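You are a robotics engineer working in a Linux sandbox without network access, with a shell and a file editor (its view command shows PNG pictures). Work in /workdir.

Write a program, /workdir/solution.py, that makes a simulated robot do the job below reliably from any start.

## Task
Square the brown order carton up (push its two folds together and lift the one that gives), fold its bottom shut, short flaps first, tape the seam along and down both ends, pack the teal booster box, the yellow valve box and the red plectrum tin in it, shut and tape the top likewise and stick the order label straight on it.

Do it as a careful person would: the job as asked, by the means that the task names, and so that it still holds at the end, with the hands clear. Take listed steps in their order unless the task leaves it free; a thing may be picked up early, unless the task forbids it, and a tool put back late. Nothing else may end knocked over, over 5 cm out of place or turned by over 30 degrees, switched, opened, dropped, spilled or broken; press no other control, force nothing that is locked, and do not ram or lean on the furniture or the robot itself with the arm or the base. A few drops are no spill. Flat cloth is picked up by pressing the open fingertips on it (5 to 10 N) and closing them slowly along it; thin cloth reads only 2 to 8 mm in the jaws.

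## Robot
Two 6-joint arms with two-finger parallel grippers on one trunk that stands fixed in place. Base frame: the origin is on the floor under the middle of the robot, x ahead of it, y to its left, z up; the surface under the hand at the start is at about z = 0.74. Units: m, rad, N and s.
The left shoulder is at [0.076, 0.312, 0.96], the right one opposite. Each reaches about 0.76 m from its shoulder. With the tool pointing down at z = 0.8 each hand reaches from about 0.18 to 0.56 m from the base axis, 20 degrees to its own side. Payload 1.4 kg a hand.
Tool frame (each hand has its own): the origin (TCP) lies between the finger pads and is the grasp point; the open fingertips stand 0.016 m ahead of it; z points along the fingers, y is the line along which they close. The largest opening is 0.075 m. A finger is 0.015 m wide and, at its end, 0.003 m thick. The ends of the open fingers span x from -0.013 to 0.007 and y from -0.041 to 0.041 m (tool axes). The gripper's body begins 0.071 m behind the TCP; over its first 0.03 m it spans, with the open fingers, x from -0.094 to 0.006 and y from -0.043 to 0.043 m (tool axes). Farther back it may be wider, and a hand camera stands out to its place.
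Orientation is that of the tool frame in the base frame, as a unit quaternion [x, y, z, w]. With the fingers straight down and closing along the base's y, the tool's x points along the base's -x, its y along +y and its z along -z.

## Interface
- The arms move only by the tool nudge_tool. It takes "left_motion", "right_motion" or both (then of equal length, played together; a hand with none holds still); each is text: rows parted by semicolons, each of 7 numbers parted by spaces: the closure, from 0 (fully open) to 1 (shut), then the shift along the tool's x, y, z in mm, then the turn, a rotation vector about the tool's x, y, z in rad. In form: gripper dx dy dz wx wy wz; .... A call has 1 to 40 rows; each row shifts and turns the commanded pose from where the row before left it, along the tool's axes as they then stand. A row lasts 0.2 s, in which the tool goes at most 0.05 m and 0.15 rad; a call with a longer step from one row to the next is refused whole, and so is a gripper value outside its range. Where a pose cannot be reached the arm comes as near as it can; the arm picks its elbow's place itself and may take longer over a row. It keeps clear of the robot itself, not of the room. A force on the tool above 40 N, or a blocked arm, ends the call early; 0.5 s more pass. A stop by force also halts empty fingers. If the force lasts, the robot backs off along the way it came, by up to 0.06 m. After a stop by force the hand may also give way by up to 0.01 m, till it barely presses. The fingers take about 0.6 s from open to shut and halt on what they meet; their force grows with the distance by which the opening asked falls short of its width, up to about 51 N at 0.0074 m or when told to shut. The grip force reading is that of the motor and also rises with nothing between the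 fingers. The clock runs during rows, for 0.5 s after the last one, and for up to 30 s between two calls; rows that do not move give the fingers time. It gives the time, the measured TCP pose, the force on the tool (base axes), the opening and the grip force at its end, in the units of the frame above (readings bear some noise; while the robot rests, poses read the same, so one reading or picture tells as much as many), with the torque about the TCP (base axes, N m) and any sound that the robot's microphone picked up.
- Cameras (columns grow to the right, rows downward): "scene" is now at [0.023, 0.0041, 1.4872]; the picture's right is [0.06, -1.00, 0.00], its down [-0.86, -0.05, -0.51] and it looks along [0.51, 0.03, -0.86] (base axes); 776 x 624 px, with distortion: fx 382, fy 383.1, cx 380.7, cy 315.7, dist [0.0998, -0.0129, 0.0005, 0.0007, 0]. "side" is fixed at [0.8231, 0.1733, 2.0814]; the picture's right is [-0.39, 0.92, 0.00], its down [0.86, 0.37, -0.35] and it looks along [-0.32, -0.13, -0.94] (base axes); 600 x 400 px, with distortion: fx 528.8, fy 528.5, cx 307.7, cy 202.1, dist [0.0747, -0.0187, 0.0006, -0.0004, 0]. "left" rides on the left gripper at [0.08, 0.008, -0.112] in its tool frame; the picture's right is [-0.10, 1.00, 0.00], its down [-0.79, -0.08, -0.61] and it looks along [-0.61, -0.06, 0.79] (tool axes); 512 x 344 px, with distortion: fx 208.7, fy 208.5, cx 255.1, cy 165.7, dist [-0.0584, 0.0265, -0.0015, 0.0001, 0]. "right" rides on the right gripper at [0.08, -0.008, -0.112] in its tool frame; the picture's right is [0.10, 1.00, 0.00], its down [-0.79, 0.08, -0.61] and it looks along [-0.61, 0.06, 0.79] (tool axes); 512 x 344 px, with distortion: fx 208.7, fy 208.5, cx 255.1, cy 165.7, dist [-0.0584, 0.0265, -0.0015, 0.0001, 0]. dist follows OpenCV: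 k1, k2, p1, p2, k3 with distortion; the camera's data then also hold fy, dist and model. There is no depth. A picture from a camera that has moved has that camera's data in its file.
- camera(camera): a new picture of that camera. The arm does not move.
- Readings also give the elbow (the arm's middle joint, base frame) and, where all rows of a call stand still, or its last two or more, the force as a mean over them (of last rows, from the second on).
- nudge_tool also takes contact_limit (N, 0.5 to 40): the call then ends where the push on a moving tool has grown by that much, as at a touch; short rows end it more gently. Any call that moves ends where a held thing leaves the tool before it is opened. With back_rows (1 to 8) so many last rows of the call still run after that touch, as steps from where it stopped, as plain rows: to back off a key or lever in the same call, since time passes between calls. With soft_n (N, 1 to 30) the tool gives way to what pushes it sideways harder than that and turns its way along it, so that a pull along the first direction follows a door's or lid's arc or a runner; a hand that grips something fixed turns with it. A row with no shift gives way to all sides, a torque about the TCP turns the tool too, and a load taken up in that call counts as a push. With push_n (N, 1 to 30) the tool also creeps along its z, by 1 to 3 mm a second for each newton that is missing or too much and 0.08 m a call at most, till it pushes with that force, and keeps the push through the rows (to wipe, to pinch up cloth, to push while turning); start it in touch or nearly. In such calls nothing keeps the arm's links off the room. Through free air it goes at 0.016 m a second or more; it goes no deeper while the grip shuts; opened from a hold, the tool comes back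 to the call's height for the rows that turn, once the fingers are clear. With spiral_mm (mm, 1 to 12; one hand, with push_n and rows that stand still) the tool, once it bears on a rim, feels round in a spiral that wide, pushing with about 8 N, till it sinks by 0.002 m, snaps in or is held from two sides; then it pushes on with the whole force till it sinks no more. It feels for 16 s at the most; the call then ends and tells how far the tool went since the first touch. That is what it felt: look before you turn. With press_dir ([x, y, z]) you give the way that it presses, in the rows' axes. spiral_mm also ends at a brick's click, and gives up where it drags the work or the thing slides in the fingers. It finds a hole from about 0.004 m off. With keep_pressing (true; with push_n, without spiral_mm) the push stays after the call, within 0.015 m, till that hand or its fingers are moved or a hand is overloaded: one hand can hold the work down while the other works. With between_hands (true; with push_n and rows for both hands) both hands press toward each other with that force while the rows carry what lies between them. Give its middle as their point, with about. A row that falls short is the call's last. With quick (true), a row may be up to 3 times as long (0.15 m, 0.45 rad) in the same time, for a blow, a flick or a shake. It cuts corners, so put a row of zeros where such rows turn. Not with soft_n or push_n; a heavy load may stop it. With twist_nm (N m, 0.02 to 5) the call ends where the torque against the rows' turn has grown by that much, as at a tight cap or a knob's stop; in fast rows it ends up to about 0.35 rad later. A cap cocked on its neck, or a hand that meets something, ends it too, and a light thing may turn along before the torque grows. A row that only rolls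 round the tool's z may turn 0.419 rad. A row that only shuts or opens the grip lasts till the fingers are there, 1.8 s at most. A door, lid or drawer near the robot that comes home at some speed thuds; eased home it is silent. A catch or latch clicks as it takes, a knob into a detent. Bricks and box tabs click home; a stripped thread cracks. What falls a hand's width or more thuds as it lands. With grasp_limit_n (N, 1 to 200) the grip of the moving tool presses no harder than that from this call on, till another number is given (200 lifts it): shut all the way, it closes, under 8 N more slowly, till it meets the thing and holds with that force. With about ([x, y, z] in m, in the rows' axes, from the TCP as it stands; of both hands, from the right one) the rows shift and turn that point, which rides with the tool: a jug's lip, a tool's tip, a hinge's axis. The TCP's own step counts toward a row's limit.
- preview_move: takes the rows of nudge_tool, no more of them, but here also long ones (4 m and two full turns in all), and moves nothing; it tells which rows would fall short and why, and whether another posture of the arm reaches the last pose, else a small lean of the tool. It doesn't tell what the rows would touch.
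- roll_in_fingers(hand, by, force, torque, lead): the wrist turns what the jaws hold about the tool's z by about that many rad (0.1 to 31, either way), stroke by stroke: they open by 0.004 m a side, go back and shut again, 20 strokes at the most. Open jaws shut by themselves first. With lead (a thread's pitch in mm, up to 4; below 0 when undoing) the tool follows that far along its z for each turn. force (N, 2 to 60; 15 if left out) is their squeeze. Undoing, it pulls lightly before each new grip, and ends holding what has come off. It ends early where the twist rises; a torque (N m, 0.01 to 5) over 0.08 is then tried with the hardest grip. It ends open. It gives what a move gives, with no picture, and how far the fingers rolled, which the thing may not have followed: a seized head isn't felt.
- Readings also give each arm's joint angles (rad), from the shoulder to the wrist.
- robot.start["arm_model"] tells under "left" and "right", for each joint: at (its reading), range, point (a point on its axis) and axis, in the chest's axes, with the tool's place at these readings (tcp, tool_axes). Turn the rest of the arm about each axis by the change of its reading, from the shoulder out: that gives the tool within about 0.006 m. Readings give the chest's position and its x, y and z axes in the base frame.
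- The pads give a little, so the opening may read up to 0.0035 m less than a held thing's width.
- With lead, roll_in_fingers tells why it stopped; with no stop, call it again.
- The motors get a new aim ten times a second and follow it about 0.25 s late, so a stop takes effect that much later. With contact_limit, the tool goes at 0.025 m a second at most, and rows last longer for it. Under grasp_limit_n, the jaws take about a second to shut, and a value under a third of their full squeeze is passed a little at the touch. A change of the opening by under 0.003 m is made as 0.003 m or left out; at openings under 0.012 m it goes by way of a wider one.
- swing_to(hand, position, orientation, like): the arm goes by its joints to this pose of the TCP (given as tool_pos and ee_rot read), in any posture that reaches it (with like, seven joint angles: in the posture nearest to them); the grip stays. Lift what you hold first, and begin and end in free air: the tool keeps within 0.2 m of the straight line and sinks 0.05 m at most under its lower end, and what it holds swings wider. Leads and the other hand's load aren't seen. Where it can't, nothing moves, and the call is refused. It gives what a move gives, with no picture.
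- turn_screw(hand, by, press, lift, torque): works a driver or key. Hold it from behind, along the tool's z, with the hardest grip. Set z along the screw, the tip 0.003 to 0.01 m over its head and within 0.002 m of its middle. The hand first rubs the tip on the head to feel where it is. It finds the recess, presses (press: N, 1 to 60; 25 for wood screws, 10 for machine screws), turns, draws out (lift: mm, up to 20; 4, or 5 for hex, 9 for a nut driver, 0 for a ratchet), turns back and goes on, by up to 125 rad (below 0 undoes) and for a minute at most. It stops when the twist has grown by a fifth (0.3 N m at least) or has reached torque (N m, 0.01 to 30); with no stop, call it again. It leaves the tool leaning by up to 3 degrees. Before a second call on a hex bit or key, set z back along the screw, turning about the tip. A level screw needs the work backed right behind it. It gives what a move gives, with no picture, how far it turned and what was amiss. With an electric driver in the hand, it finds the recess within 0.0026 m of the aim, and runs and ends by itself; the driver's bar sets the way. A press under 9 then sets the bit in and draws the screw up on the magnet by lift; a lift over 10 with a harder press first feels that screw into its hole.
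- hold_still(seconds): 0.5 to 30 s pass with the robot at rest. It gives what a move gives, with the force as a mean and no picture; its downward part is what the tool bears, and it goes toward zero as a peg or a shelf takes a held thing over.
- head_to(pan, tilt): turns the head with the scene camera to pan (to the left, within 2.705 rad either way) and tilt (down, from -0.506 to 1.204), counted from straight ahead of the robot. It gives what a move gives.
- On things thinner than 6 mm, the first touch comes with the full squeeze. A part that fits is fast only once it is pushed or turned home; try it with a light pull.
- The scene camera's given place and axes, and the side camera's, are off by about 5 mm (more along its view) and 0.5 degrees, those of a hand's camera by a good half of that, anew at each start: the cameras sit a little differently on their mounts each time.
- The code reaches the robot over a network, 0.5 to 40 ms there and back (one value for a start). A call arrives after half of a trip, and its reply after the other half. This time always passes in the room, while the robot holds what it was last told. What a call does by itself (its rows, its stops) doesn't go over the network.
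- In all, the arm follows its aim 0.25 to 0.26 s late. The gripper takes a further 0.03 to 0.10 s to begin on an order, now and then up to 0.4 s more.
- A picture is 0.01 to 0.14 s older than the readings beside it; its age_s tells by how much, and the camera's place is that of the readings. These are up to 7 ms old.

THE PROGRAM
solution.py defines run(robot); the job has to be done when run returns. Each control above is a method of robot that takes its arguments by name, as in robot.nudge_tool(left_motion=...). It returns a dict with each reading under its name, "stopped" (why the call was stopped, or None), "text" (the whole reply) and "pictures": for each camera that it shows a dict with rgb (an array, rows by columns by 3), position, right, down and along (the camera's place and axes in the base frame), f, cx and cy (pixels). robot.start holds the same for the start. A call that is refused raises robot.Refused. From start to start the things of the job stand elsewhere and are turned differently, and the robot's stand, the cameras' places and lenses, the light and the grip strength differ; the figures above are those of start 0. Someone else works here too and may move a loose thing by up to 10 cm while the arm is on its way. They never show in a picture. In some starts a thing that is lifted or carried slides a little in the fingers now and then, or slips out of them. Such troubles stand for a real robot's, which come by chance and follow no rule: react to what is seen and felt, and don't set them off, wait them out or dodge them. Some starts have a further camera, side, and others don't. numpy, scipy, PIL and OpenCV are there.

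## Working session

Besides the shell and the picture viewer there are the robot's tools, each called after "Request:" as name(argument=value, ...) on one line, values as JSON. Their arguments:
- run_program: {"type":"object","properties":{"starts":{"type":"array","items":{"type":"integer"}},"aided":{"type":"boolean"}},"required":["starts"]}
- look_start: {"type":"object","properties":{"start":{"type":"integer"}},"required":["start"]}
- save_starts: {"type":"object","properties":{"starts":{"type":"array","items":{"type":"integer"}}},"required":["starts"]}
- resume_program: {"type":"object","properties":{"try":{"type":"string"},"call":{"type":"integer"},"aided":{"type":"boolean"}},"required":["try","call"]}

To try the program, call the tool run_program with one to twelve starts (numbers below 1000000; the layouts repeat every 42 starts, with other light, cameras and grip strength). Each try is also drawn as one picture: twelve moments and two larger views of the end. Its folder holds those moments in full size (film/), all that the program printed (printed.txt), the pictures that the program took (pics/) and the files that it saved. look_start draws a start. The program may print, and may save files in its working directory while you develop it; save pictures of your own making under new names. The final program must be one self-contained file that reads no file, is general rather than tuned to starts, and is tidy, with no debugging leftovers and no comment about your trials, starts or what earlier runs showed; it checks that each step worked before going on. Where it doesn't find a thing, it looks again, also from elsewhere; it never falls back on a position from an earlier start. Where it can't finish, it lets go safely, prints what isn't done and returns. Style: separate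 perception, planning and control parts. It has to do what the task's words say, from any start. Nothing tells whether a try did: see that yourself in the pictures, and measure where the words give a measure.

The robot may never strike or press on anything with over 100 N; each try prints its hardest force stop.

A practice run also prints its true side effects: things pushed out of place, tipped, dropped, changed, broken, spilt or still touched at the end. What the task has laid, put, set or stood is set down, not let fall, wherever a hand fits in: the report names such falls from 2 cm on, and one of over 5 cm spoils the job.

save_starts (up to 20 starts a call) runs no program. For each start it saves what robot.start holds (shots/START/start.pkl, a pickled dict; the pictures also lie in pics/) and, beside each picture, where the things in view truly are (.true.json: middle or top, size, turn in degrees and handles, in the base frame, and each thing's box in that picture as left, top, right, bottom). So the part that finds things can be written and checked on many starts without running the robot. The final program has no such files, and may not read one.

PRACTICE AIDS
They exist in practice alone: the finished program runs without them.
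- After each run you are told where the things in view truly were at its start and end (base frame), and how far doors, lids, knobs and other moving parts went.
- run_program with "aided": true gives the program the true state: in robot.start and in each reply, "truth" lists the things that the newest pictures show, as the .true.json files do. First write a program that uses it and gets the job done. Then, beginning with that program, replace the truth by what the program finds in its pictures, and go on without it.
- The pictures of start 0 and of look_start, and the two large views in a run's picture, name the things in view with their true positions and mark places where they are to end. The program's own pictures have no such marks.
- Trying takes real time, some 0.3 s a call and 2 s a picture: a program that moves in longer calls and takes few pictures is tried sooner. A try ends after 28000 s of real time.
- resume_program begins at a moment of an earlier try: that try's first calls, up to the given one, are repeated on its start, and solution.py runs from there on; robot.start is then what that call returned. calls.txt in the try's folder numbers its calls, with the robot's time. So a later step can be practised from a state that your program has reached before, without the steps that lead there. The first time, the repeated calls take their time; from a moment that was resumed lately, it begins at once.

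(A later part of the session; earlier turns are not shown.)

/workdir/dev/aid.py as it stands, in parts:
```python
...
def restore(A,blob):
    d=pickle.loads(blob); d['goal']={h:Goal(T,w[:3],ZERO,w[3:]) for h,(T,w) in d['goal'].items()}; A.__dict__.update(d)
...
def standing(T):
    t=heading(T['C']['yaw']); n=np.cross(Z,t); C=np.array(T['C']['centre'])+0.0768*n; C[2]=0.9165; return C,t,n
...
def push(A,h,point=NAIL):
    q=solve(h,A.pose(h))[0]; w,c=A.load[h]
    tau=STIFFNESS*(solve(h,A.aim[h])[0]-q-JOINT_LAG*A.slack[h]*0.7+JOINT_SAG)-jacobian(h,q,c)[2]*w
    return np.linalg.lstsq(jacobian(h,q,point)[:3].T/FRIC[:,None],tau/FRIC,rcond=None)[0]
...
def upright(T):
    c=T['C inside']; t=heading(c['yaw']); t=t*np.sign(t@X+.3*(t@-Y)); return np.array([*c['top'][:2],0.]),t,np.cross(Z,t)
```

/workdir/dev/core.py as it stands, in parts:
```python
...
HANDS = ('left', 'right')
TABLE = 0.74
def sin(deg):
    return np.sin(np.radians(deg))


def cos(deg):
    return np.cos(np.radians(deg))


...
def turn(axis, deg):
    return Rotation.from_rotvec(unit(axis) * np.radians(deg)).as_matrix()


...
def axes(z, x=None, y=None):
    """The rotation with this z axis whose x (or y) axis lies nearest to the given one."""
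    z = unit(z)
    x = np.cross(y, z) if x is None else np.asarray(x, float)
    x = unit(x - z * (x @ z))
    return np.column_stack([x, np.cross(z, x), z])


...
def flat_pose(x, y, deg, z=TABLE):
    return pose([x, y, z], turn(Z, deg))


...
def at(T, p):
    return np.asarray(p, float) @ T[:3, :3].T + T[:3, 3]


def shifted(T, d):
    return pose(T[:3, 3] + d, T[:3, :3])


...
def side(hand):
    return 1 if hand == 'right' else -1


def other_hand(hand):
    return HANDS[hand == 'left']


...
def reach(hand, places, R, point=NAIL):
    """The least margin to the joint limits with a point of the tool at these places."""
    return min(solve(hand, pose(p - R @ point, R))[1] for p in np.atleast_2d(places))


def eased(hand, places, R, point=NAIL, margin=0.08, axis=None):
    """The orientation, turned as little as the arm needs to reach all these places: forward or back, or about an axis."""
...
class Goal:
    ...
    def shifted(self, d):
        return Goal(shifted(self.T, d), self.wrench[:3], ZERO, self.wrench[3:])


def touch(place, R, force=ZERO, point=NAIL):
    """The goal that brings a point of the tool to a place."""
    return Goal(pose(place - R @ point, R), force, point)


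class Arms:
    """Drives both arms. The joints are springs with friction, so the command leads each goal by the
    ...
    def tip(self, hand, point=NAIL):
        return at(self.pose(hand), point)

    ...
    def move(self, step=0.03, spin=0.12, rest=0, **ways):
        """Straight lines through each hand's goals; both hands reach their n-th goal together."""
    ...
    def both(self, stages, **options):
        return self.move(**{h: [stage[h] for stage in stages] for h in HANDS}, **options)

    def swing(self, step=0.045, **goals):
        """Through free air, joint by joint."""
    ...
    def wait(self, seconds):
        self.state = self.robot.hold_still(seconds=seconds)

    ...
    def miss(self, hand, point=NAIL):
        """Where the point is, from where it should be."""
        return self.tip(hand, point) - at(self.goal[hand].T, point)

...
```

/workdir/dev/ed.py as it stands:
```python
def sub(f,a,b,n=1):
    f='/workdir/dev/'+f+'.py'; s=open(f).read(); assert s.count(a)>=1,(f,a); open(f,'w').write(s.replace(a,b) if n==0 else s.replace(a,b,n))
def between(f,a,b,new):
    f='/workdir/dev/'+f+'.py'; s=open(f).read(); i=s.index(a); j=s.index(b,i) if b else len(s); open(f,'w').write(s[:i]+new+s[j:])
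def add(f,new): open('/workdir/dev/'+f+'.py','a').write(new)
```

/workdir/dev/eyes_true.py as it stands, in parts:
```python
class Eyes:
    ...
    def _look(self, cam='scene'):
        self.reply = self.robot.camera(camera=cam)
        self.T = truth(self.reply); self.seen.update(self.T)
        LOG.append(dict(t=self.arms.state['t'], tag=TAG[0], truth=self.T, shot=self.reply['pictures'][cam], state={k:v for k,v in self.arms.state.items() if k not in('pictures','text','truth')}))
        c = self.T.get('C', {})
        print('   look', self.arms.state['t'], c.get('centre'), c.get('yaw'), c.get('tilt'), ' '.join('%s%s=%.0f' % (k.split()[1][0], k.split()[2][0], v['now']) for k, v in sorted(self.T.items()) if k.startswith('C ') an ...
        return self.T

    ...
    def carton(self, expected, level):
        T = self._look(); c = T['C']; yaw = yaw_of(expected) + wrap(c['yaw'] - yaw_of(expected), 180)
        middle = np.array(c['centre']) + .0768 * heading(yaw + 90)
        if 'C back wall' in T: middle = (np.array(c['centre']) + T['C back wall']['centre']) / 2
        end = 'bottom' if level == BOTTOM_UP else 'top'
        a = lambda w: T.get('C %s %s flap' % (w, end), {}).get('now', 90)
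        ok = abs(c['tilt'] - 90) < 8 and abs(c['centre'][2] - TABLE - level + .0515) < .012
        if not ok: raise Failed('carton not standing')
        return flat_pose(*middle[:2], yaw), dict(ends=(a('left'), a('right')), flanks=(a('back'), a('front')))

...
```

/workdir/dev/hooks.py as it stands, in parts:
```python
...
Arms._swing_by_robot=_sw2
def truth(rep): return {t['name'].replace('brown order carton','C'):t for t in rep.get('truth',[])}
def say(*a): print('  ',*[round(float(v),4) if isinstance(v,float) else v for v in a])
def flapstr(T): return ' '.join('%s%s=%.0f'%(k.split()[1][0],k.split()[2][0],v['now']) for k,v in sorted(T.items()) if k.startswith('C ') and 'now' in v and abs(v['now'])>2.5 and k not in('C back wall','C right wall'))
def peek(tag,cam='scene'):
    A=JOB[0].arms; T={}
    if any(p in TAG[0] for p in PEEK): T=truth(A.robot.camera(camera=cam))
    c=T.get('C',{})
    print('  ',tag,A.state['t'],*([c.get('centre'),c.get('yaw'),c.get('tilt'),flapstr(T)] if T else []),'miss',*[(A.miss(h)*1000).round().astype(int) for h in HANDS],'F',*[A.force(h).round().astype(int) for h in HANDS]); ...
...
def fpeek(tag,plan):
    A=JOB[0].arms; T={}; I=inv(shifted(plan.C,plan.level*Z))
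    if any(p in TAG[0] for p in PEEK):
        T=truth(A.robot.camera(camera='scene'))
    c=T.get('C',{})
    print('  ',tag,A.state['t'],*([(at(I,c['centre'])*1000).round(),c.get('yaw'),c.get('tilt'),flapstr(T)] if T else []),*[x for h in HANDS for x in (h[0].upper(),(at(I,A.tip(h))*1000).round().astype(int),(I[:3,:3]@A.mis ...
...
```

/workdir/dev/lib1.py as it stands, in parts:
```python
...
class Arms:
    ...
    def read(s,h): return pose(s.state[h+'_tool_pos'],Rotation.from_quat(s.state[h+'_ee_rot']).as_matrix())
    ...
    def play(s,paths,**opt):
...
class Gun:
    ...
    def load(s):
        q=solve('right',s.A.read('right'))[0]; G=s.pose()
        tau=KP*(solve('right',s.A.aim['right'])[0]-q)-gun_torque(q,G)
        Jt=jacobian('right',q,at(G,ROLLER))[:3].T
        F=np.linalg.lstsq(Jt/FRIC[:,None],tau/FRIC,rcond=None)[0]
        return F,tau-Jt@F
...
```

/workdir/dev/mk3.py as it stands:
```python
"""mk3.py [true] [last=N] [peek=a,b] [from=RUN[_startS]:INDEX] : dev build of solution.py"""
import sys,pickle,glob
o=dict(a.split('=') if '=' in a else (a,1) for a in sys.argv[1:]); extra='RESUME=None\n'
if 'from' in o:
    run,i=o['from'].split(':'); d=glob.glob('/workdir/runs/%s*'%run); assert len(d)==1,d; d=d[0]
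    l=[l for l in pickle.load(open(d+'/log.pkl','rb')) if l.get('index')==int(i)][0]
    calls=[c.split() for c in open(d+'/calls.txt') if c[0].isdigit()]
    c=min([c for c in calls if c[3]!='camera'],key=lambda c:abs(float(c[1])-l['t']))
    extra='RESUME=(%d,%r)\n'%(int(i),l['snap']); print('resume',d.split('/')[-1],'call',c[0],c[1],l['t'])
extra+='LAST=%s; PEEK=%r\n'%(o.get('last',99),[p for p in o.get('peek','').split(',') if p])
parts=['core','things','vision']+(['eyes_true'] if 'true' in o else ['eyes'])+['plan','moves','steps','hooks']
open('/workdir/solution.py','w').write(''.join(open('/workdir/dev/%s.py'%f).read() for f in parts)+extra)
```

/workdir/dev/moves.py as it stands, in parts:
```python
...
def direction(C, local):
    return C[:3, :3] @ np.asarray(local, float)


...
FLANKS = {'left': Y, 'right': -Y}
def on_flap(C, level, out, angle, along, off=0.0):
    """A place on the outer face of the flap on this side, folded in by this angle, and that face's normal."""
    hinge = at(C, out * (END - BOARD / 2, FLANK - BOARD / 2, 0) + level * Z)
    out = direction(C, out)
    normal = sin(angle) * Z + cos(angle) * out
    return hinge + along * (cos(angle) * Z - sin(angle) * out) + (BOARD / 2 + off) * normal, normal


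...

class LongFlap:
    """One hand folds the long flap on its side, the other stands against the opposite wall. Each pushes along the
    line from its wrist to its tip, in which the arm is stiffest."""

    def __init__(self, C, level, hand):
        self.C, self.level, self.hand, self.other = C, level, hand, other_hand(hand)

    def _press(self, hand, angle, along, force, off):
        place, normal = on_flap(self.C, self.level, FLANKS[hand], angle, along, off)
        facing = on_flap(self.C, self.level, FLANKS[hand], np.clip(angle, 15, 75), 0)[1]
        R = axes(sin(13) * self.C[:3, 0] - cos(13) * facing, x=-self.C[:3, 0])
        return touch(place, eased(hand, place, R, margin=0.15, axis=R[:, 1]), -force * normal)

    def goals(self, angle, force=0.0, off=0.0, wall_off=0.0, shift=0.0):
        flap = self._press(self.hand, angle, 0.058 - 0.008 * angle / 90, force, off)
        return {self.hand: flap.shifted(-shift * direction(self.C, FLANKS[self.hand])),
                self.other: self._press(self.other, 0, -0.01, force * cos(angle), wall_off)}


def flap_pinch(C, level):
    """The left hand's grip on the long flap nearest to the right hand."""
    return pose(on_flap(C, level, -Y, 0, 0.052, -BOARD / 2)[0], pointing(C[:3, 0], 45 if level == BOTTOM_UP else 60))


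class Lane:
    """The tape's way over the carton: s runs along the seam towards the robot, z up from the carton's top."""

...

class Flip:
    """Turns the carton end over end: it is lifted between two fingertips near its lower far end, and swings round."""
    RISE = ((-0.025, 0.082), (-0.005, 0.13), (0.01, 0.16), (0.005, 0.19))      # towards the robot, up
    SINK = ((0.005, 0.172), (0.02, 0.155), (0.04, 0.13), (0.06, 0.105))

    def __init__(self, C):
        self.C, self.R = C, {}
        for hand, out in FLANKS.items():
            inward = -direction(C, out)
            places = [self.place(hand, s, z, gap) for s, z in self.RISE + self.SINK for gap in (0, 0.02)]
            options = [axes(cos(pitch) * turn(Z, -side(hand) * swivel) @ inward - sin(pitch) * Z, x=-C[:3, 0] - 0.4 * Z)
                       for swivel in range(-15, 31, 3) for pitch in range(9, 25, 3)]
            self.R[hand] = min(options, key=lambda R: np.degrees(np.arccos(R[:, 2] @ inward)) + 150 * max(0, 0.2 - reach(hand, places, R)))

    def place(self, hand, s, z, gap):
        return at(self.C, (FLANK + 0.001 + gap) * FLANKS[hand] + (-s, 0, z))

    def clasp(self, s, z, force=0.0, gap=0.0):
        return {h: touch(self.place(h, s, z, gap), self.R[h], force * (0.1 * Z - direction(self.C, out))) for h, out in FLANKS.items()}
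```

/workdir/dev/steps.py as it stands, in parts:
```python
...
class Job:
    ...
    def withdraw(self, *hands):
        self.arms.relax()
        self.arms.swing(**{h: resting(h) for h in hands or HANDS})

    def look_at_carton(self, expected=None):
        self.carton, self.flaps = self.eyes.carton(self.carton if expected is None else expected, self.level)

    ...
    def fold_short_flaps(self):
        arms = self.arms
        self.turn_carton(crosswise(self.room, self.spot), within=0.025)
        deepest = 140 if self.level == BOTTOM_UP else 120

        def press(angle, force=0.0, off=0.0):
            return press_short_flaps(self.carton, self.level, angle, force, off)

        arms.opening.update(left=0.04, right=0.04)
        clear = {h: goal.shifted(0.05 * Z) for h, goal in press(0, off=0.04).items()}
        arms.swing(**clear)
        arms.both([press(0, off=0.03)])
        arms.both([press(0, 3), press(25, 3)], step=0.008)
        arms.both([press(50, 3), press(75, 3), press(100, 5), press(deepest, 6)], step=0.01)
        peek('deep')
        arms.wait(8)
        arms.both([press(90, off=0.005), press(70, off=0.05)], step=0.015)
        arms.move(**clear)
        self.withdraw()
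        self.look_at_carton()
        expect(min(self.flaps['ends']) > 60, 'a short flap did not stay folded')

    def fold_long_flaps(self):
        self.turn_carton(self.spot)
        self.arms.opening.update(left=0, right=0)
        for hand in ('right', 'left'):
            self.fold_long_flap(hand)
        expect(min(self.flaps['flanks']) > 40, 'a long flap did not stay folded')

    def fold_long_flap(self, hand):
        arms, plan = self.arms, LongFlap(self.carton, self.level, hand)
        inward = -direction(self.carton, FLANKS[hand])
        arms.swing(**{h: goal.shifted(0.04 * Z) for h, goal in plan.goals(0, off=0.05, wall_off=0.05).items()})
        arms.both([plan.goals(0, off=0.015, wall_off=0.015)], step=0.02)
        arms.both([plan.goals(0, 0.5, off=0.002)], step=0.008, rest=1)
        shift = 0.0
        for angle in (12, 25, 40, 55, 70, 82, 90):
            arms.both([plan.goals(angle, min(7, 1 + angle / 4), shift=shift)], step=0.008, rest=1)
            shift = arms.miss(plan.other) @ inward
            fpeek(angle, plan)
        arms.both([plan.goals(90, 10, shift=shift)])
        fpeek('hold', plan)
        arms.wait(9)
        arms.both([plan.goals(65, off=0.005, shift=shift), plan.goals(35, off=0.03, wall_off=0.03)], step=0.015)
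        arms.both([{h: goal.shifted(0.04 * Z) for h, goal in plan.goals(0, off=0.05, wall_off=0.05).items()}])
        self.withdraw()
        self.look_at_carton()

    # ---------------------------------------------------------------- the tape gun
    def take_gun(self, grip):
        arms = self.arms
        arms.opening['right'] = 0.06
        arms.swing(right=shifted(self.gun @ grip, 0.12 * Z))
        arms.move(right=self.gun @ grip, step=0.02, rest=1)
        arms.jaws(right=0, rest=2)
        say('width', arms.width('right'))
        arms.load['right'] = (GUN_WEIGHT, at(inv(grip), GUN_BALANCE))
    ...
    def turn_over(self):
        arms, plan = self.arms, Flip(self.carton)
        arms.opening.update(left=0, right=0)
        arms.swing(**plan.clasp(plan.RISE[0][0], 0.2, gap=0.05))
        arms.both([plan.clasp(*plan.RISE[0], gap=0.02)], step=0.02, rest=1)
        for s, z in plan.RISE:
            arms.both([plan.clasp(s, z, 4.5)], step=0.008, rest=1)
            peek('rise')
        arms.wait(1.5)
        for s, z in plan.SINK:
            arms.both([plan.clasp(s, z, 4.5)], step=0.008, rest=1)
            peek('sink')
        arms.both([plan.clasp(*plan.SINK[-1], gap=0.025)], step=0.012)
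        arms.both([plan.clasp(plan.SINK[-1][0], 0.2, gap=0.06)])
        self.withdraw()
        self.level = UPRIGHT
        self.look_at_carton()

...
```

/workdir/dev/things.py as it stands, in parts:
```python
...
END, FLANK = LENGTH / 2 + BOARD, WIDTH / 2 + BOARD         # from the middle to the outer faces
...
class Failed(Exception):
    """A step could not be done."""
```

```bash
cd /workdir; cat > tmp/f1.py <<'EOF'
import glob
exec(open('/workdir/dev/core.py').read()+open('/workdir/dev/aid.py').read())
for run in ('047','044','039','038'):
  print(run)
  Lg=pickle.load(open(glob.glob('/workdir/runs/%s*'%run)[0]+'/log.pkl','rb')); A=None
  for l in Lg:
    if 'arms' in l:
        A=Arms.__new__(Arms); restore(A,l['arms']); A.state=l['state']
    elif A and 'C' in l['truth']:
        T=l['truth']; c=T['C']; C,t,n=standing(T); out=[l['tag']]
        for h,w,e in (('right','front',-1),('left','back',1)):
            k='C %s bottom flap'%w
            if k not in T: continue
            ph=T[k]['now']; hinge=np.array(T[k]['pivot']); o=e*n; nm=sin(ph)*Z+cos(ph)*o; al=cos(ph)*Z-sin(ph)*o
            F=push(A,h); r=A.tip(h)-hinge
            out+=['|',h[0],'phi %.0f d %.0f off %.0f Fn %.1f Ft %.1f M %.2f'%(ph,r@al*1e3,r@nm*1e3,-F@nm,F@al,-(F@nm)*(r@al))]
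        print(*out)
EOF
python3 tmp/f1.py
```

```text
047
10 True | r phi 7 d 54 off 1 Fn 1.0 Ft 0.4 M 0.05 | l phi -3 d 16 off 3 Fn 2.3 Ft 0.3 M 0.04
20 True | r phi 13 d 51 off 1 Fn 7.2 Ft -1.1 M 0.37 | l phi -0 d 16 off 2 Fn 4.2 Ft 0.8 M 0.07
30 True | r phi 18 d 48 off 1 Fn 10.8 Ft 0.9 M 0.52 | l phi 2 d 16 off 1 Fn 6.6 Ft 1.0 M 0.11
42 False | r phi 32 d 54 off 3 Fn 9.0 Ft 0.1 M 0.48 | l phi 5 d 16 off 0 Fn 7.4 Ft 2.1 M 0.12
55 False | r phi 50 d 52 off 7 Fn 6.7 Ft -0.5 M 0.34 | l phi 5 d 17 off -0 Fn 6.6 Ft 3.1 M 0.11
70 True | r phi 77 d 48 off 12 Fn 8.3 Ft 1.6 M 0.40 | l phi 4 d 16 off -0 Fn 4.1 Ft 2.7 M 0.07
85 False | r phi 90 d 50 off 12 Fn 7.5 Ft -0.8 M 0.37 | l phi 2 d 21 off 2 Fn 0.4 Ft 1.2 M 0.01
second | r phi 90 d 50 off 9 Fn 16.3 Ft 0.2 M 0.81 | l phi 1 d 56 off 11 Fn 0.6 Ft -0.3 M 0.03
10 True | r phi 90 d 50 off 9 Fn 16.5 Ft 0.7 M 0.82 | l phi 5 d 54 off 1 Fn 3.8 Ft -0.9 M 0.20
20 True | r phi 90 d 49 off 9 Fn 17.5 Ft 2.4 M 0.86 | l phi 14 d 57 off -0 Fn 4.9 Ft -0.3 M 0.28
30 True | r phi 90 d 51 off 8 Fn 18.4 Ft 3.6 M 0.93 | l phi 16 d 49 off -1 Fn 6.5 Ft -0.5 M 0.31
42 True | r phi 90 d 50 off 7 Fn 19.3 Ft 5.0 M 0.97 | l phi 16 d 42 off -1 Fn 7.9 Ft 0.2 M 0.34
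55 True | r phi 90 d 51 off 6 Fn 19.9 Ft 6.0 M 1.02 | l phi 22 d 38 off -3 Fn 10.4 Ft -1.5 M 0.39
70 False | r phi 90 d 51 off 6 Fn 19.9 Ft 6.0 M 1.02 | l phi 44 d 38 off -3 Fn 13.2 Ft -0.7 M 0.50
85 False | r phi 90 d 51 off 6 Fn 19.8 Ft 5.8 M 1.01 | l phi 81 d 36 off 2 Fn 5.4 Ft -0.3 M 0.19
90 | r phi 90 d 52 off 11 Fn 14.3 Ft 4.6 M 0.75 | l phi 90 d 37 off 2 Fn 10.3 Ft -0.0 M 0.38
free | r phi 53 d 44 off 55 Fn -0.2 Ft 0.4 M -0.01 | l phi 53 d 32 off 58 Fn -0.2 Ft 0.6 M -0.01
044
free | r phi -0 d 53 off 235 Fn 0.0 Ft -0.3 M 0.00 | l phi -5 d 98 off -163 Fn -0.1 Ft -1.5 M -0.01
70 | r phi 1 d 19 off 2 Fn 3.0 Ft -0.0 M 0.06 | l phi 42 d 79 off -87 Fn 3.0 Ft 0.1 M 0.24
90 | r phi 1 d 9 off 5 Fn -0.7 Ft -0.8 M -0.01 | l phi 40 d 62 off -85 Fn -0.2 Ft -1.1 M -0.01
free | r phi 1 d 72 off 57 Fn -1.1 Ft 1.3 M -0.08 | l phi 36 d 96 off -5 Fn 0.4 Ft -0.4 M 0.04
down | r phi -13 d 41 off 239 Fn -0.1 Ft -0.5 M -0.00 | l phi 45 d 57 off -81 Fn 11.1 Ft -10.3 M 0.63
stage | r phi -14 d 204 off -7 Fn 1.7 Ft 0.0 M 0.34 | l phi 46 d 58 off -82 Fn 10.7 Ft -9.9 M 0.62
ready | r phi -14 d 128 off -116 Fn 0.6 Ft -0.8 M 0.07 | l phi 46 d 58 off -82 Fn 10.6 Ft -9.9 M 0.62
039
10 | r phi 11 d 64 off -1 Fn 5.7 Ft -0.8 M 0.37 | l phi 12 d 59 off 3 Fn 4.6 Ft 0.2 M 0.27
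16 | r phi 16 d 62 off -1 Fn 6.5 Ft -0.8 M 0.40 | l phi 15 d 59 off 2 Fn 6.8 Ft -1.3 M 0.40
22 | r phi 21 d 61 off -0 Fn 5.8 Ft -0.4 M 0.35 | l phi 19 d 59 off 1 Fn 7.1 Ft -2.4 M 0.42
28 | r phi 23 d 57 off 0 Fn 6.4 Ft -0.9 M 0.36 | l phi 21 d 57 off 1 Fn 7.6 Ft -3.0 M 0.44
36 | r phi 30 d 55 off 0 Fn 7.6 Ft -1.0 M 0.42 | l phi 24 d 49 off 1 Fn 8.3 Ft -2.6 M 0.41
45 | r phi 41 d 55 off 1 Fn 7.7 Ft -0.5 M 0.43 | l phi 34 d 50 off -0 Fn 7.9 Ft -0.8 M 0.39
57 | r phi 51 d 55 off 2 Fn 9.1 Ft 0.0 M 0.50 | l phi 42 d 50 off -1 Fn 9.4 Ft -1.1 M 0.47
70 | r phi 68 d 54 off 6 Fn 10.4 Ft 1.8 M 0.56 | l phi 60 d 50 off 0 Fn 9.0 Ft 0.3 M 0.45
90 | r phi 90 d 49 off 10 Fn 11.3 Ft 2.6 M 0.56 | l phi 90 d 49 off 2 Fn 7.1 Ft 0.8 M 0.35
free | r phi 53 d 49 off 57 Fn -1.7 Ft -0.0 M -0.08 | l phi 53 d 45 off 55 Fn -2.3 Ft 0.5 M -0.11
038
10 | r phi 11 d 63 off -0 Fn 5.7 Ft -0.8 M 0.36 | l phi 12 d 59 off 3 Fn 4.9 Ft -0.1 M 0.29
25 | r phi 17 d 51 off -1 Fn 6.9 Ft -0.4 M 0.35 | l phi 25 d 59 off 1 Fn 6.7 Ft -0.2 M 0.39
45 | r phi 10 d 19 off -2 Fn 5.5 Ft -0.1 M 0.11 | l phi 50 d 59 off -1 Fn 8.4 Ft 1.4 M 0.50
70 | r phi 10 d 1 off -2 Fn 6.8 Ft -5.4 M 0.00 | l phi 80 d 59 off 3 Fn 7.3 Ft 2.6 M 0.43
90 | r phi 10 d -2 off -1 Fn 7.4 Ft -13.3 M -0.02 | l phi 91 d 57 off 1 Fn 11.0 Ft 2.1 M 0.62
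free | r phi 4 d 72 off 25 Fn -1.8 Ft 1.8 M -0.13 | l phi 53 d 68 off 45 Fn -0.9 Ft 0.1 M -0.06
```

```bash
cd /workdir
python3 - <<'EOF'
exec(open('dev/ed.py').read())
between('moves','class LongFlap:','def flap_pinch','''class LongFlap:
    """One hand folds the long flap on its side, the other stands against the foot of the opposite one. Each pushes
    along the line from its wrist to its tip, in which the arm is stiffest."""
    PUSHES = ((8, 5.5), (18, 6.5), (30, 7), (42, 7.5), (55, 8.5), (70, 9.5), (82, 10), (90, 11))     # degrees, N

    def __init__(self, C, level, hand):
        self.C, self.level, self.hand, self.other = C, level, hand, other_hand(hand)
        self.inward = {h: -direction(C, out) for h, out in FLANKS.items()}
        self.play = dict.fromkeys(HANDS, 0.0)

    def _press(self, hand, angle, along, force, off):
        place = on_flap(self.C, self.level, FLANKS[hand], angle, along, off)[0] + self.play[hand] * self.inward[hand]
        normal, facing = (on_flap(self.C, self.level, FLANKS[hand], a, 0)[1] for a in (0.92 * angle, np.clip(angle - 10, 15, 65)))
        R = axes(sin(13) * self.C[:3, 0] - cos(13) * facing, x=-self.C[:3, 0])
        return touch(place, eased(hand, place, R, margin=0.15, axis=R[:, 1]), -force * normal)

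    def walls(self, force=0.0, off=0.0, up=-0.02):
        return {h: self._press(h, 0, up, force, off) for h in HANDS}

    def goals(self, angle, force=0.0, off=0.0, shift=0.0):
        flap = self._press(self.hand, angle, np.interp(angle, (0, 30, 90), (0.054, 0.058, 0.052)), force, off)
        return {self.hand: flap.shifted(shift * self.inward[self.hand]),
                self.other: self._press(self.other, 0, 0.018, force * cos(0.92 * angle), off)}


''')
between('steps','    def fold_long_flap(self','    # ---------------------------------------------------------------- the tape gun','''    def feel_walls(self, plan):
        """The fingertips are not quite where they are read: clasping the carton tells by how much."""
        self.arms.both([plan.walls(off=0.02)], step=0.02)
        self.arms.both([plan.walls(4, off=-0.006)], step=0.008, rest=2)
        for hand in HANDS:
            plan.play[hand] += self.arms.miss(hand) @ plan.inward[hand] + 0.006
        peek('walls'); say('play', *plan.play.values())

    def fold_long_flap(self, hand):
        arms, plan = self.arms, LongFlap(self.carton, self.level, hand)
        clear = plan.walls(off=0.055, up=0.08)
        arms.swing(**clear)
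        self.feel_walls(plan)
        arms.both([plan.walls(off=0.014), plan.goals(0, off=0.014), plan.goals(0, 1)], step=0.012)
        shift = 0.0
        for angle, force in plan.PUSHES:
            arms.both([plan.goals(angle, force, shift=shift)], step=0.008, rest=1)
            shift = arms.miss(plan.other) @ plan.inward[hand]
            fpeek(angle, plan)
        arms.wait(9)
        arms.both([plan.goals(65, off=0.005, shift=shift), plan.goals(35, off=0.03)], step=0.015)
        arms.move(**clear)
        self.withdraw()
        self.look_at_carton()

''')
between('moves','class Flip:',None,'''class Flip:
    """Turns the carton end over end: it is lifted between two fingertips near its lower far end, and swings round."""
    RISE = ((-0.025, 0.082), (-0.005, 0.13), (0.01, 0.16), (0.005, 0.19))      # towards the robot, up
    SINK = ((0.005, 0.172), (0.02, 0.155), (0.04, 0.13), (0.06, 0.105))

    def __init__(self, C):
        self.C, self.R = C, {}
        self.inward = {h: -direction(C, out) for h, out in FLANKS.items()}
        self.play = dict.fromkeys(HANDS, 0.0)
        for hand, inward in self.inward.items():
            places = [self.place(hand, s, z, off) for s, z in self.RISE + self.SINK for off in (0, 0.02)]
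            options = [axes(cos(pitch) * turn(Z, -side(hand) * swivel) @ inward - sin(pitch) * Z, x=-C[:3, 0] - 0.4 * Z)
                       for swivel in range(-15, 31, 3) for pitch in range(9, 25, 3)]
            self.R[hand] = min(options, key=lambda R: np.degrees(np.arccos(R[:, 2] @ inward)) + 150 * max(0, 0.2 - reach(hand, places, R)))

    def place(self, hand, s, z, off):
        return at(self.C, (FLANK + off - self.play[hand]) * FLANKS[hand] + (-s, 0, z))

    def clasp(self, s, z, force=0.0, off=0.0):
        return {h: touch(self.place(h, s, z, off), self.R[h], force * (0.1 * Z + self.inward[h])) for h in HANDS}

    def walls(self, force=0.0, off=0.0):
        return self.clasp(*self.RISE[0], force, off)
''')
sub('steps',"""        arms.swing(**plan.clasp(plan.RISE[0][0], 0.2, gap=0.05))
        arms.both([plan.clasp(*plan.RISE[0], gap=0.02)], step=0.02, rest=1)
""","""        arms.swing(**plan.clasp(plan.RISE[0][0], 0.2, off=0.05))
        self.feel_walls(plan)
""")
sub('steps','gap=0.0','off=0.0',0)
EOF
python3 dev/mk3.py true last=7 peek=long,tape,turn from=063:5
```

```text
resume 063_start33 call 72 146.9 146.9
```

Request:
resume_program(try="063_start33", call=72, aided=true)

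```text
start 33: the program ran to its end; ended at 297 s after 86 calls; force stops 0; side effects: mo carton front bottom is still touched; mo gun is still touched; mo carton back bottom is still touched; picture: runs/065_start33/film.png
truly, at the start (base frame, m): brown order carton middle [0.425, -0.006, 0.742], turned -67.0 degrees; teal booster box middle [0.346, 0.263, 0.765], turned -91.0 degrees; brown order carton inside top [0.384, -0.023, 0.818], turned -67.0 degrees; yellow valve box middle [0.429, 0.262, 0.764], turned -91.0 degrees; red plectrum tin middle [0.511, 0.261, 0.755], turned -91.0 degrees; order label middle [0.712, -0.219, 0.815], turned -103.0 degrees; cress seedling middle [0.25, -0.72, 0.913], turned 80.0 degrees; order tray middle [0.428, 0.262, 0.746], turned -91.0 degrees; brown order carton left bottom flap middle [0.334, -0.007, 0.748], turned to 0.0 degrees (shut 90.0, open 0.0); brown order carton left wall middle [0.412, 0.027, 0.748], turned to 2.0 degrees (shut 90.0, open 0.0); red tape gun middle [0.496, -0.372, 0.769], turned 0.0 degrees; brown order carton front bottom flap middle [0.344, -0.041, 0.742], turned to 0.0 degrees (shut 90.0, open 0.0); brown order carton left top flap middle [0.49, 0.06, 0.748], turned to 0.0 degrees (shut 90.0, open 0.0); brown order carton right bottom flap middle [0.42, -0.209, 0.744], turned to -0.0 degrees (shut 90.0, open 0.0); brown order carton back bottom flap middle [0.402, -0.179, 0.751], turned to 0.0 degrees (shut 90.0, open 0.0); brown order carton front top flap middle [0.507, 0.029, 0.742], turned to 0.0 degrees (shut 90.0, open 0.0)
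truly, at the end (base frame, m): brown order carton middle [0.359, -0.159, 0.863], turned -26.0 degrees; teal booster box middle [0.346, 0.263, 0.765], turned -91.0 degrees; brown order carton inside top [0.393, -0.091, 0.909], turned -26.0 degrees; yellow valve box middle [0.429, 0.262, 0.764], turned -91.0 degrees; red plectrum tin middle [0.511, 0.261, 0.755], turned -91.0 degrees; order label middle [0.712, -0.219, 0.815], turned -103.0 degrees; brown order carton left bottom flap middle [0.326, -0.059, 0.901], turned to 105.7 degrees (shut 90.0, open 0.0); brown order carton left wall middle [0.294, -0.041, 0.864], turned to 89.3 degrees (shut 90.0, open 0.0); red tape gun middle [0.43, -0.083, 1.046], turned -94.0 degrees; brown order carton front bottom flap middle [0.376, -0.126, 0.913], turned to 91.2 degrees (shut 90.0, open 0.0); brown order carton back bottom flap middle [0.429, -0.021, 0.955], turned to -5.2 degrees (shut 90.0, open 0.0); brown order carton back wall middle [0.429, -0.022, 0.866], turned to 90.7 degrees (shut 90.0, open 0.0); brown order carton right bottom flap middle [0.46, -0.124, 0.904], turned to 101.1 degrees (shut 90.0, open 0.0); brown order carton left top flap middle [0.295, -0.04, 0.78], turned to 1.0 degrees (shut 90.0, open 0.0); brown order carton back top flap middle [0.431, -0.018, 0.778], turned to -3.9 degrees (shut 90.0, open 0.0); brown order carton front top flap middle [0.365, -0.147, 0.776], turned to 17.9 degrees (shut 90.0, open 0.0)
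truly, parts that move: brown order carton left bottom flap turns from 90 (shut) to 0 (open) degrees: 0 at the start, 0 to 105.7 on the way, 105.7 at the end; brown order carton left wall turns from 90 (shut) to 0 (open) degrees: 2 at the start, 2 to 89.3 on the way, 89.3 at the end; brown order carton front bottom flap turns from 90 (shut) to 0 (open) degrees: 0 at the start, 0 to 91.2 on the way, 91.2 at the end; brown order carton left top flap turns from 90 (shut) to 0 (open) degrees: 0 at the start, 0 to 1.1 on the way, 1 at the end; brown order carton right bottom flap turns from 90 (shut) to 0 (open) degrees: -0 at the start, -0 to 101.1 on the way, 101.1 at the end; brown order carton back bottom flap turns from 90 (shut) to 0 (open) degrees: 0 at the start, -7.7 to 0 on the way, -5.2 at the end; brown order carton front top flap turns from 90 (shut) to 0 (open) degrees: 0 at the start, -0.3 to 17.9 on the way, 17.9 at the end; brown order carton right wall turns from 90 (shut) to 0 (open) degrees: 88 at the start, 87.4 to 88.3 on the way, 87.4 at the end
 -7 -2] [-2 -1  0] R [ -3 -21   0] [-3  4 -9] [ 0 -1 -6]
   90 188.3 [ -0. -85. -51.] -34.0 90 bb=-3 fb=90 ft=5 lb=98 lw=87 rb=97 L [-1 64 15] [-1 -6 -3] [-2  0  0] R [ -3 -21  -2] [-3  4 -3] [  1   0 -10]
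   look 206.0 [0.394, -0.089, 0.866] -34.0 90 fb=53 lw=87
   walls 214.1 [0.394, -0.089, 0.866] -34.0 90 bb=-4 fb=53 lb=97 lw=87 rb=97 miss [-1 -3  9] [0 0 6] F [-3 -2 -1] [ 5  6 -2]
   play 0.009 0.006
   8 218.1 [   3. -108.  -51.] -32.0 90 bb=-4 fb=53 lb=97 lw=87 rb=97 L [-5 43 48] [ -5 -19  -6] [-2  0  0] R [  0 -66  27] [0 6 9] [0 1 0]
   18 219.0 [   4. -109.  -51.] -31.0 90 bb=-3 fb=54 lb=97 lw=88 rb=97 L [-4 40 56] [ -4 -18   2] [-3 -1 -1] R [ -1 -66  27] [-1  6  9] [0 1 0]
   30 220.2 [   5. -119.  -51.] -31.0 90 fb=59 lb=97 lw=87 rb=97 L [-5 30 39] [ -5 -17 -12] [-1 -1 -1] R [  0 -65  29] [ 0  7 11] [0 0 0]
   42 221.4 [   5. -124.  -51.] -31.0 88 bb=-3 fb=63 lb=97 lw=87 rb=97 L [-7 22 27] [ -7 -16 -17] [ 0 -1 -1] R [  0 -65  30] [ 0  8 12] [0 0 0]
   55 222.6 [   8. -133.  -51.] -28.0 90 bb=-4 fb=64 lb=97 lw=87 rb=97 L [-13  14   5] [-13 -17 -29] [0 0 0] R [  0 -65  31] [ 0  8 13] [ 0 -1  0]
   70 223.9 [   8. -134.  -51.] -28.0 90 bb=-4 fb=64 lb=97 lw=87 rb=97 L [-14  12  -3] [-14 -13 -23] [ 0  0 -2] R [  1 -65  31] [ 1  8 13] [ 0 -2  0]
   82 225.1 [   8. -134.  -51.] -28.0 90 bb=-4 fb=64 lb=97 lw=87 rb=97 L [-21  18 -35] [-21  -5 -44] [0 1 1] R [  1 -65  30] [ 1  8 12] [ 0 -3  0]
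   90 226.1 [   8. -134.  -51.] -28.0 90 bb=-4 fb=64 lb=97 lw=87 rb=97 L [-21  25 -38] [-21   1 -40] [ 0  0 -1] R [  2 -65  30] [ 2  7 12] [ 0 -3  0]
   look 243.9 [0.368, -0.141, 0.866] -28.0 90 fb=53 lb=97 rb=97
6:tape 243.9 real 124
   width 0.0218
   look 263.4 [0.368, -0.141, 0.866] -28.0 90 fb=53 lb=97 rb=97
   width 0.0218
   ready 287.0 roller [-151.   -3.  -48.] lam 3 F [-0.1 -0.4  0.4] L [ -3.  -1. -20.] gunerr [ 9. -2.  1.] [0.364, -0.149, 0.866] -28.0 bb=-4 bt=-4 fb=90 ft=8 lb=97 lw=87 rb=97 []
   wall 290.5 roller [-136.   -7.  -18.] lam 3 F [6.7 0.8 1.9] L [ -4.  -1. -20.] gunerr [ 4. -2. -1.] [0.364, -0.149, 0.865] -26.0 bb=-4 bt=-3 fb=91 ft=11 lb=102 lw=89 rb=98 []
   rim 292.9 roller [-109.   -7.   20.] lam 2 F [-0.1  1.2  1.3] L [ -3.  -1. -20.] gunerr [ 9. -3.  1.] [0.364, -0.149, 0.865] -26.0 bb=-4 bt=-3 fb=91 ft=11 lb=102 lw=89 rb=98 []
   top 296.6 roller [  3.  15. -15.] lam 4 F [0.5 1.8 0.2] L [ -3.  -2. -18.] gunerr [10. -5. -3.] [0.359, -0.159, 0.863] -26.0 bb=-5 bt=-4 fb=91 ft=18 lb=106 lw=89 rb=101 []
FAILED 6:tape the tape did not take
```

```bash
cd /workdir; head -14 runs/065*/printed.txt | cut -c1-200; python3 - <<'EOF'
exec(open('dev/ed.py').read())
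sub('moves','''    """One hand folds the long flap on its side, the other stands against the foot of the opposite one. Each pushes
    along the line from its wrist to its tip, in which the arm is stiffest."""''','''    """One hand folds the long flap on its side, the other stands against the opposite side, just above its hinge if
    the flap there is still upright. Each pushes along the line from its wrist to its tip, in which the arm is stiffest."""''')
sub('moves','''    def __init__(self, C, level, hand):
        self.C, self.level, self.hand, self.other = C, level, hand, other_hand(hand)
''','''    def __init__(self, C, level, hand, other_angle):
        self.C, self.level, self.hand, self.other = C, level, hand, other_hand(hand)
        self.stop = 0.015 if other_angle < 12 else -0.017
''')
sub('moves','self._press(self.other, 0, 0.018,','self._press(self.other, 0, self.stop,')
sub('steps',"LongFlap(self.carton, self.level, hand)","LongFlap(self.carton, self.level, hand, self.flaps['flanks'][other_hand(hand)])")
sub('steps',"min(self.flaps['flanks'])","min(self.flaps['flanks'].values())",0)
sub('steps',"min(self.flaps['ends'])","min(self.flaps['ends'].values())",0)
between('eyes_true',"        a = lambda w","    def gun","""        self.known.update({k: v['now'] for k, v in T.items() if 'now' in v})
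        a = lambda w: self.known.get('C %s %s flap' % (w, end), 0)
        ok = abs(c['tilt'] - 90) < 8 and abs(c['centre'][2] - TABLE - level + .0515) < .012
        if not ok: raise Failed('carton not standing')
        return flat_pose(*middle[:2], yaw), dict(ends=dict(left=a('left'), right=a('right')), flanks=dict(left=a('back'), right=a('front')))

    known = {}

""")
sub('eyes_true',"self.T = truth(self.reply); self.seen.update(self.T)","self.T = truth(self.reply); self.seen.update(self.T)")
sub('hooks',"def truth(rep): return {t['name'].replace('brown order carton','C'):t for t in rep.get('truth',[])}","""def truth(rep):
    T={t['name'].replace('brown order carton','C'):t for t in rep.get('truth',[])}
    if hasattr(Eyes,'known'): Eyes.known.update({k:v['now'] for k,v in T.items() if 'now' in v})
    return T""")
EOF
python3 - <<'EOF'
import pickle
for l in pickle.load(open('/workdir/runs/065_start33/log.pkl','rb')):
    if 'truth' in l: print(l['t'],[k for k,v in l['truth'].items()])
EOF
```

```text
5:fold_long_flaps 146.9 real 0
   width 0.0026
   look 168.0 [0.398, -0.082, 0.866] -33.0 90 lb=98 lw=87
   walls 176.4 [0.399, -0.081, 0.866] -33.0 90 bb=-8 lb=98 lw=87 rb=97 miss [ 0 -2  8] [1 1 8] F [-5 -1 -1] [ 5  7 -2]
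   play 0.0079 0.0071
   8 180.3 [  1. -80. -51.] -34.0 90 fb=12 lb=98 lw=87 rb=97 L [-3 67 16] [-3 -3 -2] [-1 -5  0] R [ -1 -62  60] [-1  2  5] [ 0  6 -2]
   18 181.3 [  1. -80. -50.] -34.0 90 fb=17 lb=98 lw=87 rb=97 L [-2 67 16] [-2 -3 -2] [-1 -6  0] R [ -1 -56  58] [-1  1  4] [ 0  6 -3]
   30 182.4 [  1. -80. -51.] -34.0 90 fb=29 lb=98 lw=87 rb=97 L [-2 67 16] [-2 -3 -2] [-2 -6 -1] R [ -1 -44  54] [-1  1  2] [ 0  6 -3]
   42 183.6 [ -0. -80. -51.] -34.0 90 fb=42 lb=98 lw=87 rb=97 L [-2 67 16] [-2 -4 -2] [-2 -5  0] R [ -2 -33  45] [-2  3  1] [ 0  5 -5]
   55 184.8 [ -0. -84. -51.] -34.0 90 fb=61 ft=4 lb=98 lw=88 rb=97 L [-3 63 16] [-3 -8 -2] [-1 -4  0] R [ -3 -26  30] [-3  3 -4] [ 0  2 -4]
   70 186.2 [ -0. -85. -51.] -34.0 90 fb=78 ft=5 lb=98 lw=87 rb=97 L [-1 63 16] [-1 -8 -2] [-2 -2  0] R [ -3 -21  13] [-3  6 -7] [ 0  0 -5]
   82 187.3 [  0. -86. -51.] -34.0 90 bb=-3 fb=90 ft=5 lb=98 lw=87 rb=97 L [-2 63 16] [-2 -7 -2] [-2 -1  0] R [ -3 -21   0] [-3  4 -9] [ 0 -1 -6]
   90 188.3 [ -0. -85. -51.] -34.0 90 bb=-3 fb=90 ft=5 lb=98 lw=87 rb=97 L [-1 64 15] [-1 -6 -3] [-2  0  0] R [ -3 -21  -2] [-3  4 -3] [  1   0 -10]
   look 206.0 [0.394, -0.089, 0.866] -34.0 90 fb=53 lw=87
168.0 ['C', 'teal booster box', 'C inside', 'yellow valve box', 'red plectrum tin', 'order label', 'cress seedling', 'kitchen scale tare button', 'order tray', 'red tape gun', 'C front bottom flap', 'C left wall', 'C left bottom flap']
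206.0 ['C', 'teal booster box', 'C inside', 'yellow valve box', 'red plectrum tin', 'order label', 'cress seedling', 'kitchen scale tare button', 'order tray', 'red tape gun', 'C front bottom flap', 'C left wall']
243.9 ['C', 'teal booster box', 'C inside', 'yellow valve box', 'red plectrum tin', 'order label', 'cress seedling', 'kitchen scale tare button', 'C front bottom flap', 'order tray', 'red tape gun', 'C front top flap', 'C right bottom flap', 'C left bottom flap', 'C right wall']
263.4 ['C', 'teal booster box', 'C inside', 'yellow valve box', 'red plectrum tin', 'order label', 'cress seedling', 'kitchen scale tare button', 'C front bottom flap', 'order tray', 'red tape gun', 'C front top flap', 'C right bottom flap', 'C left bottom flap', 'C right wall']
```

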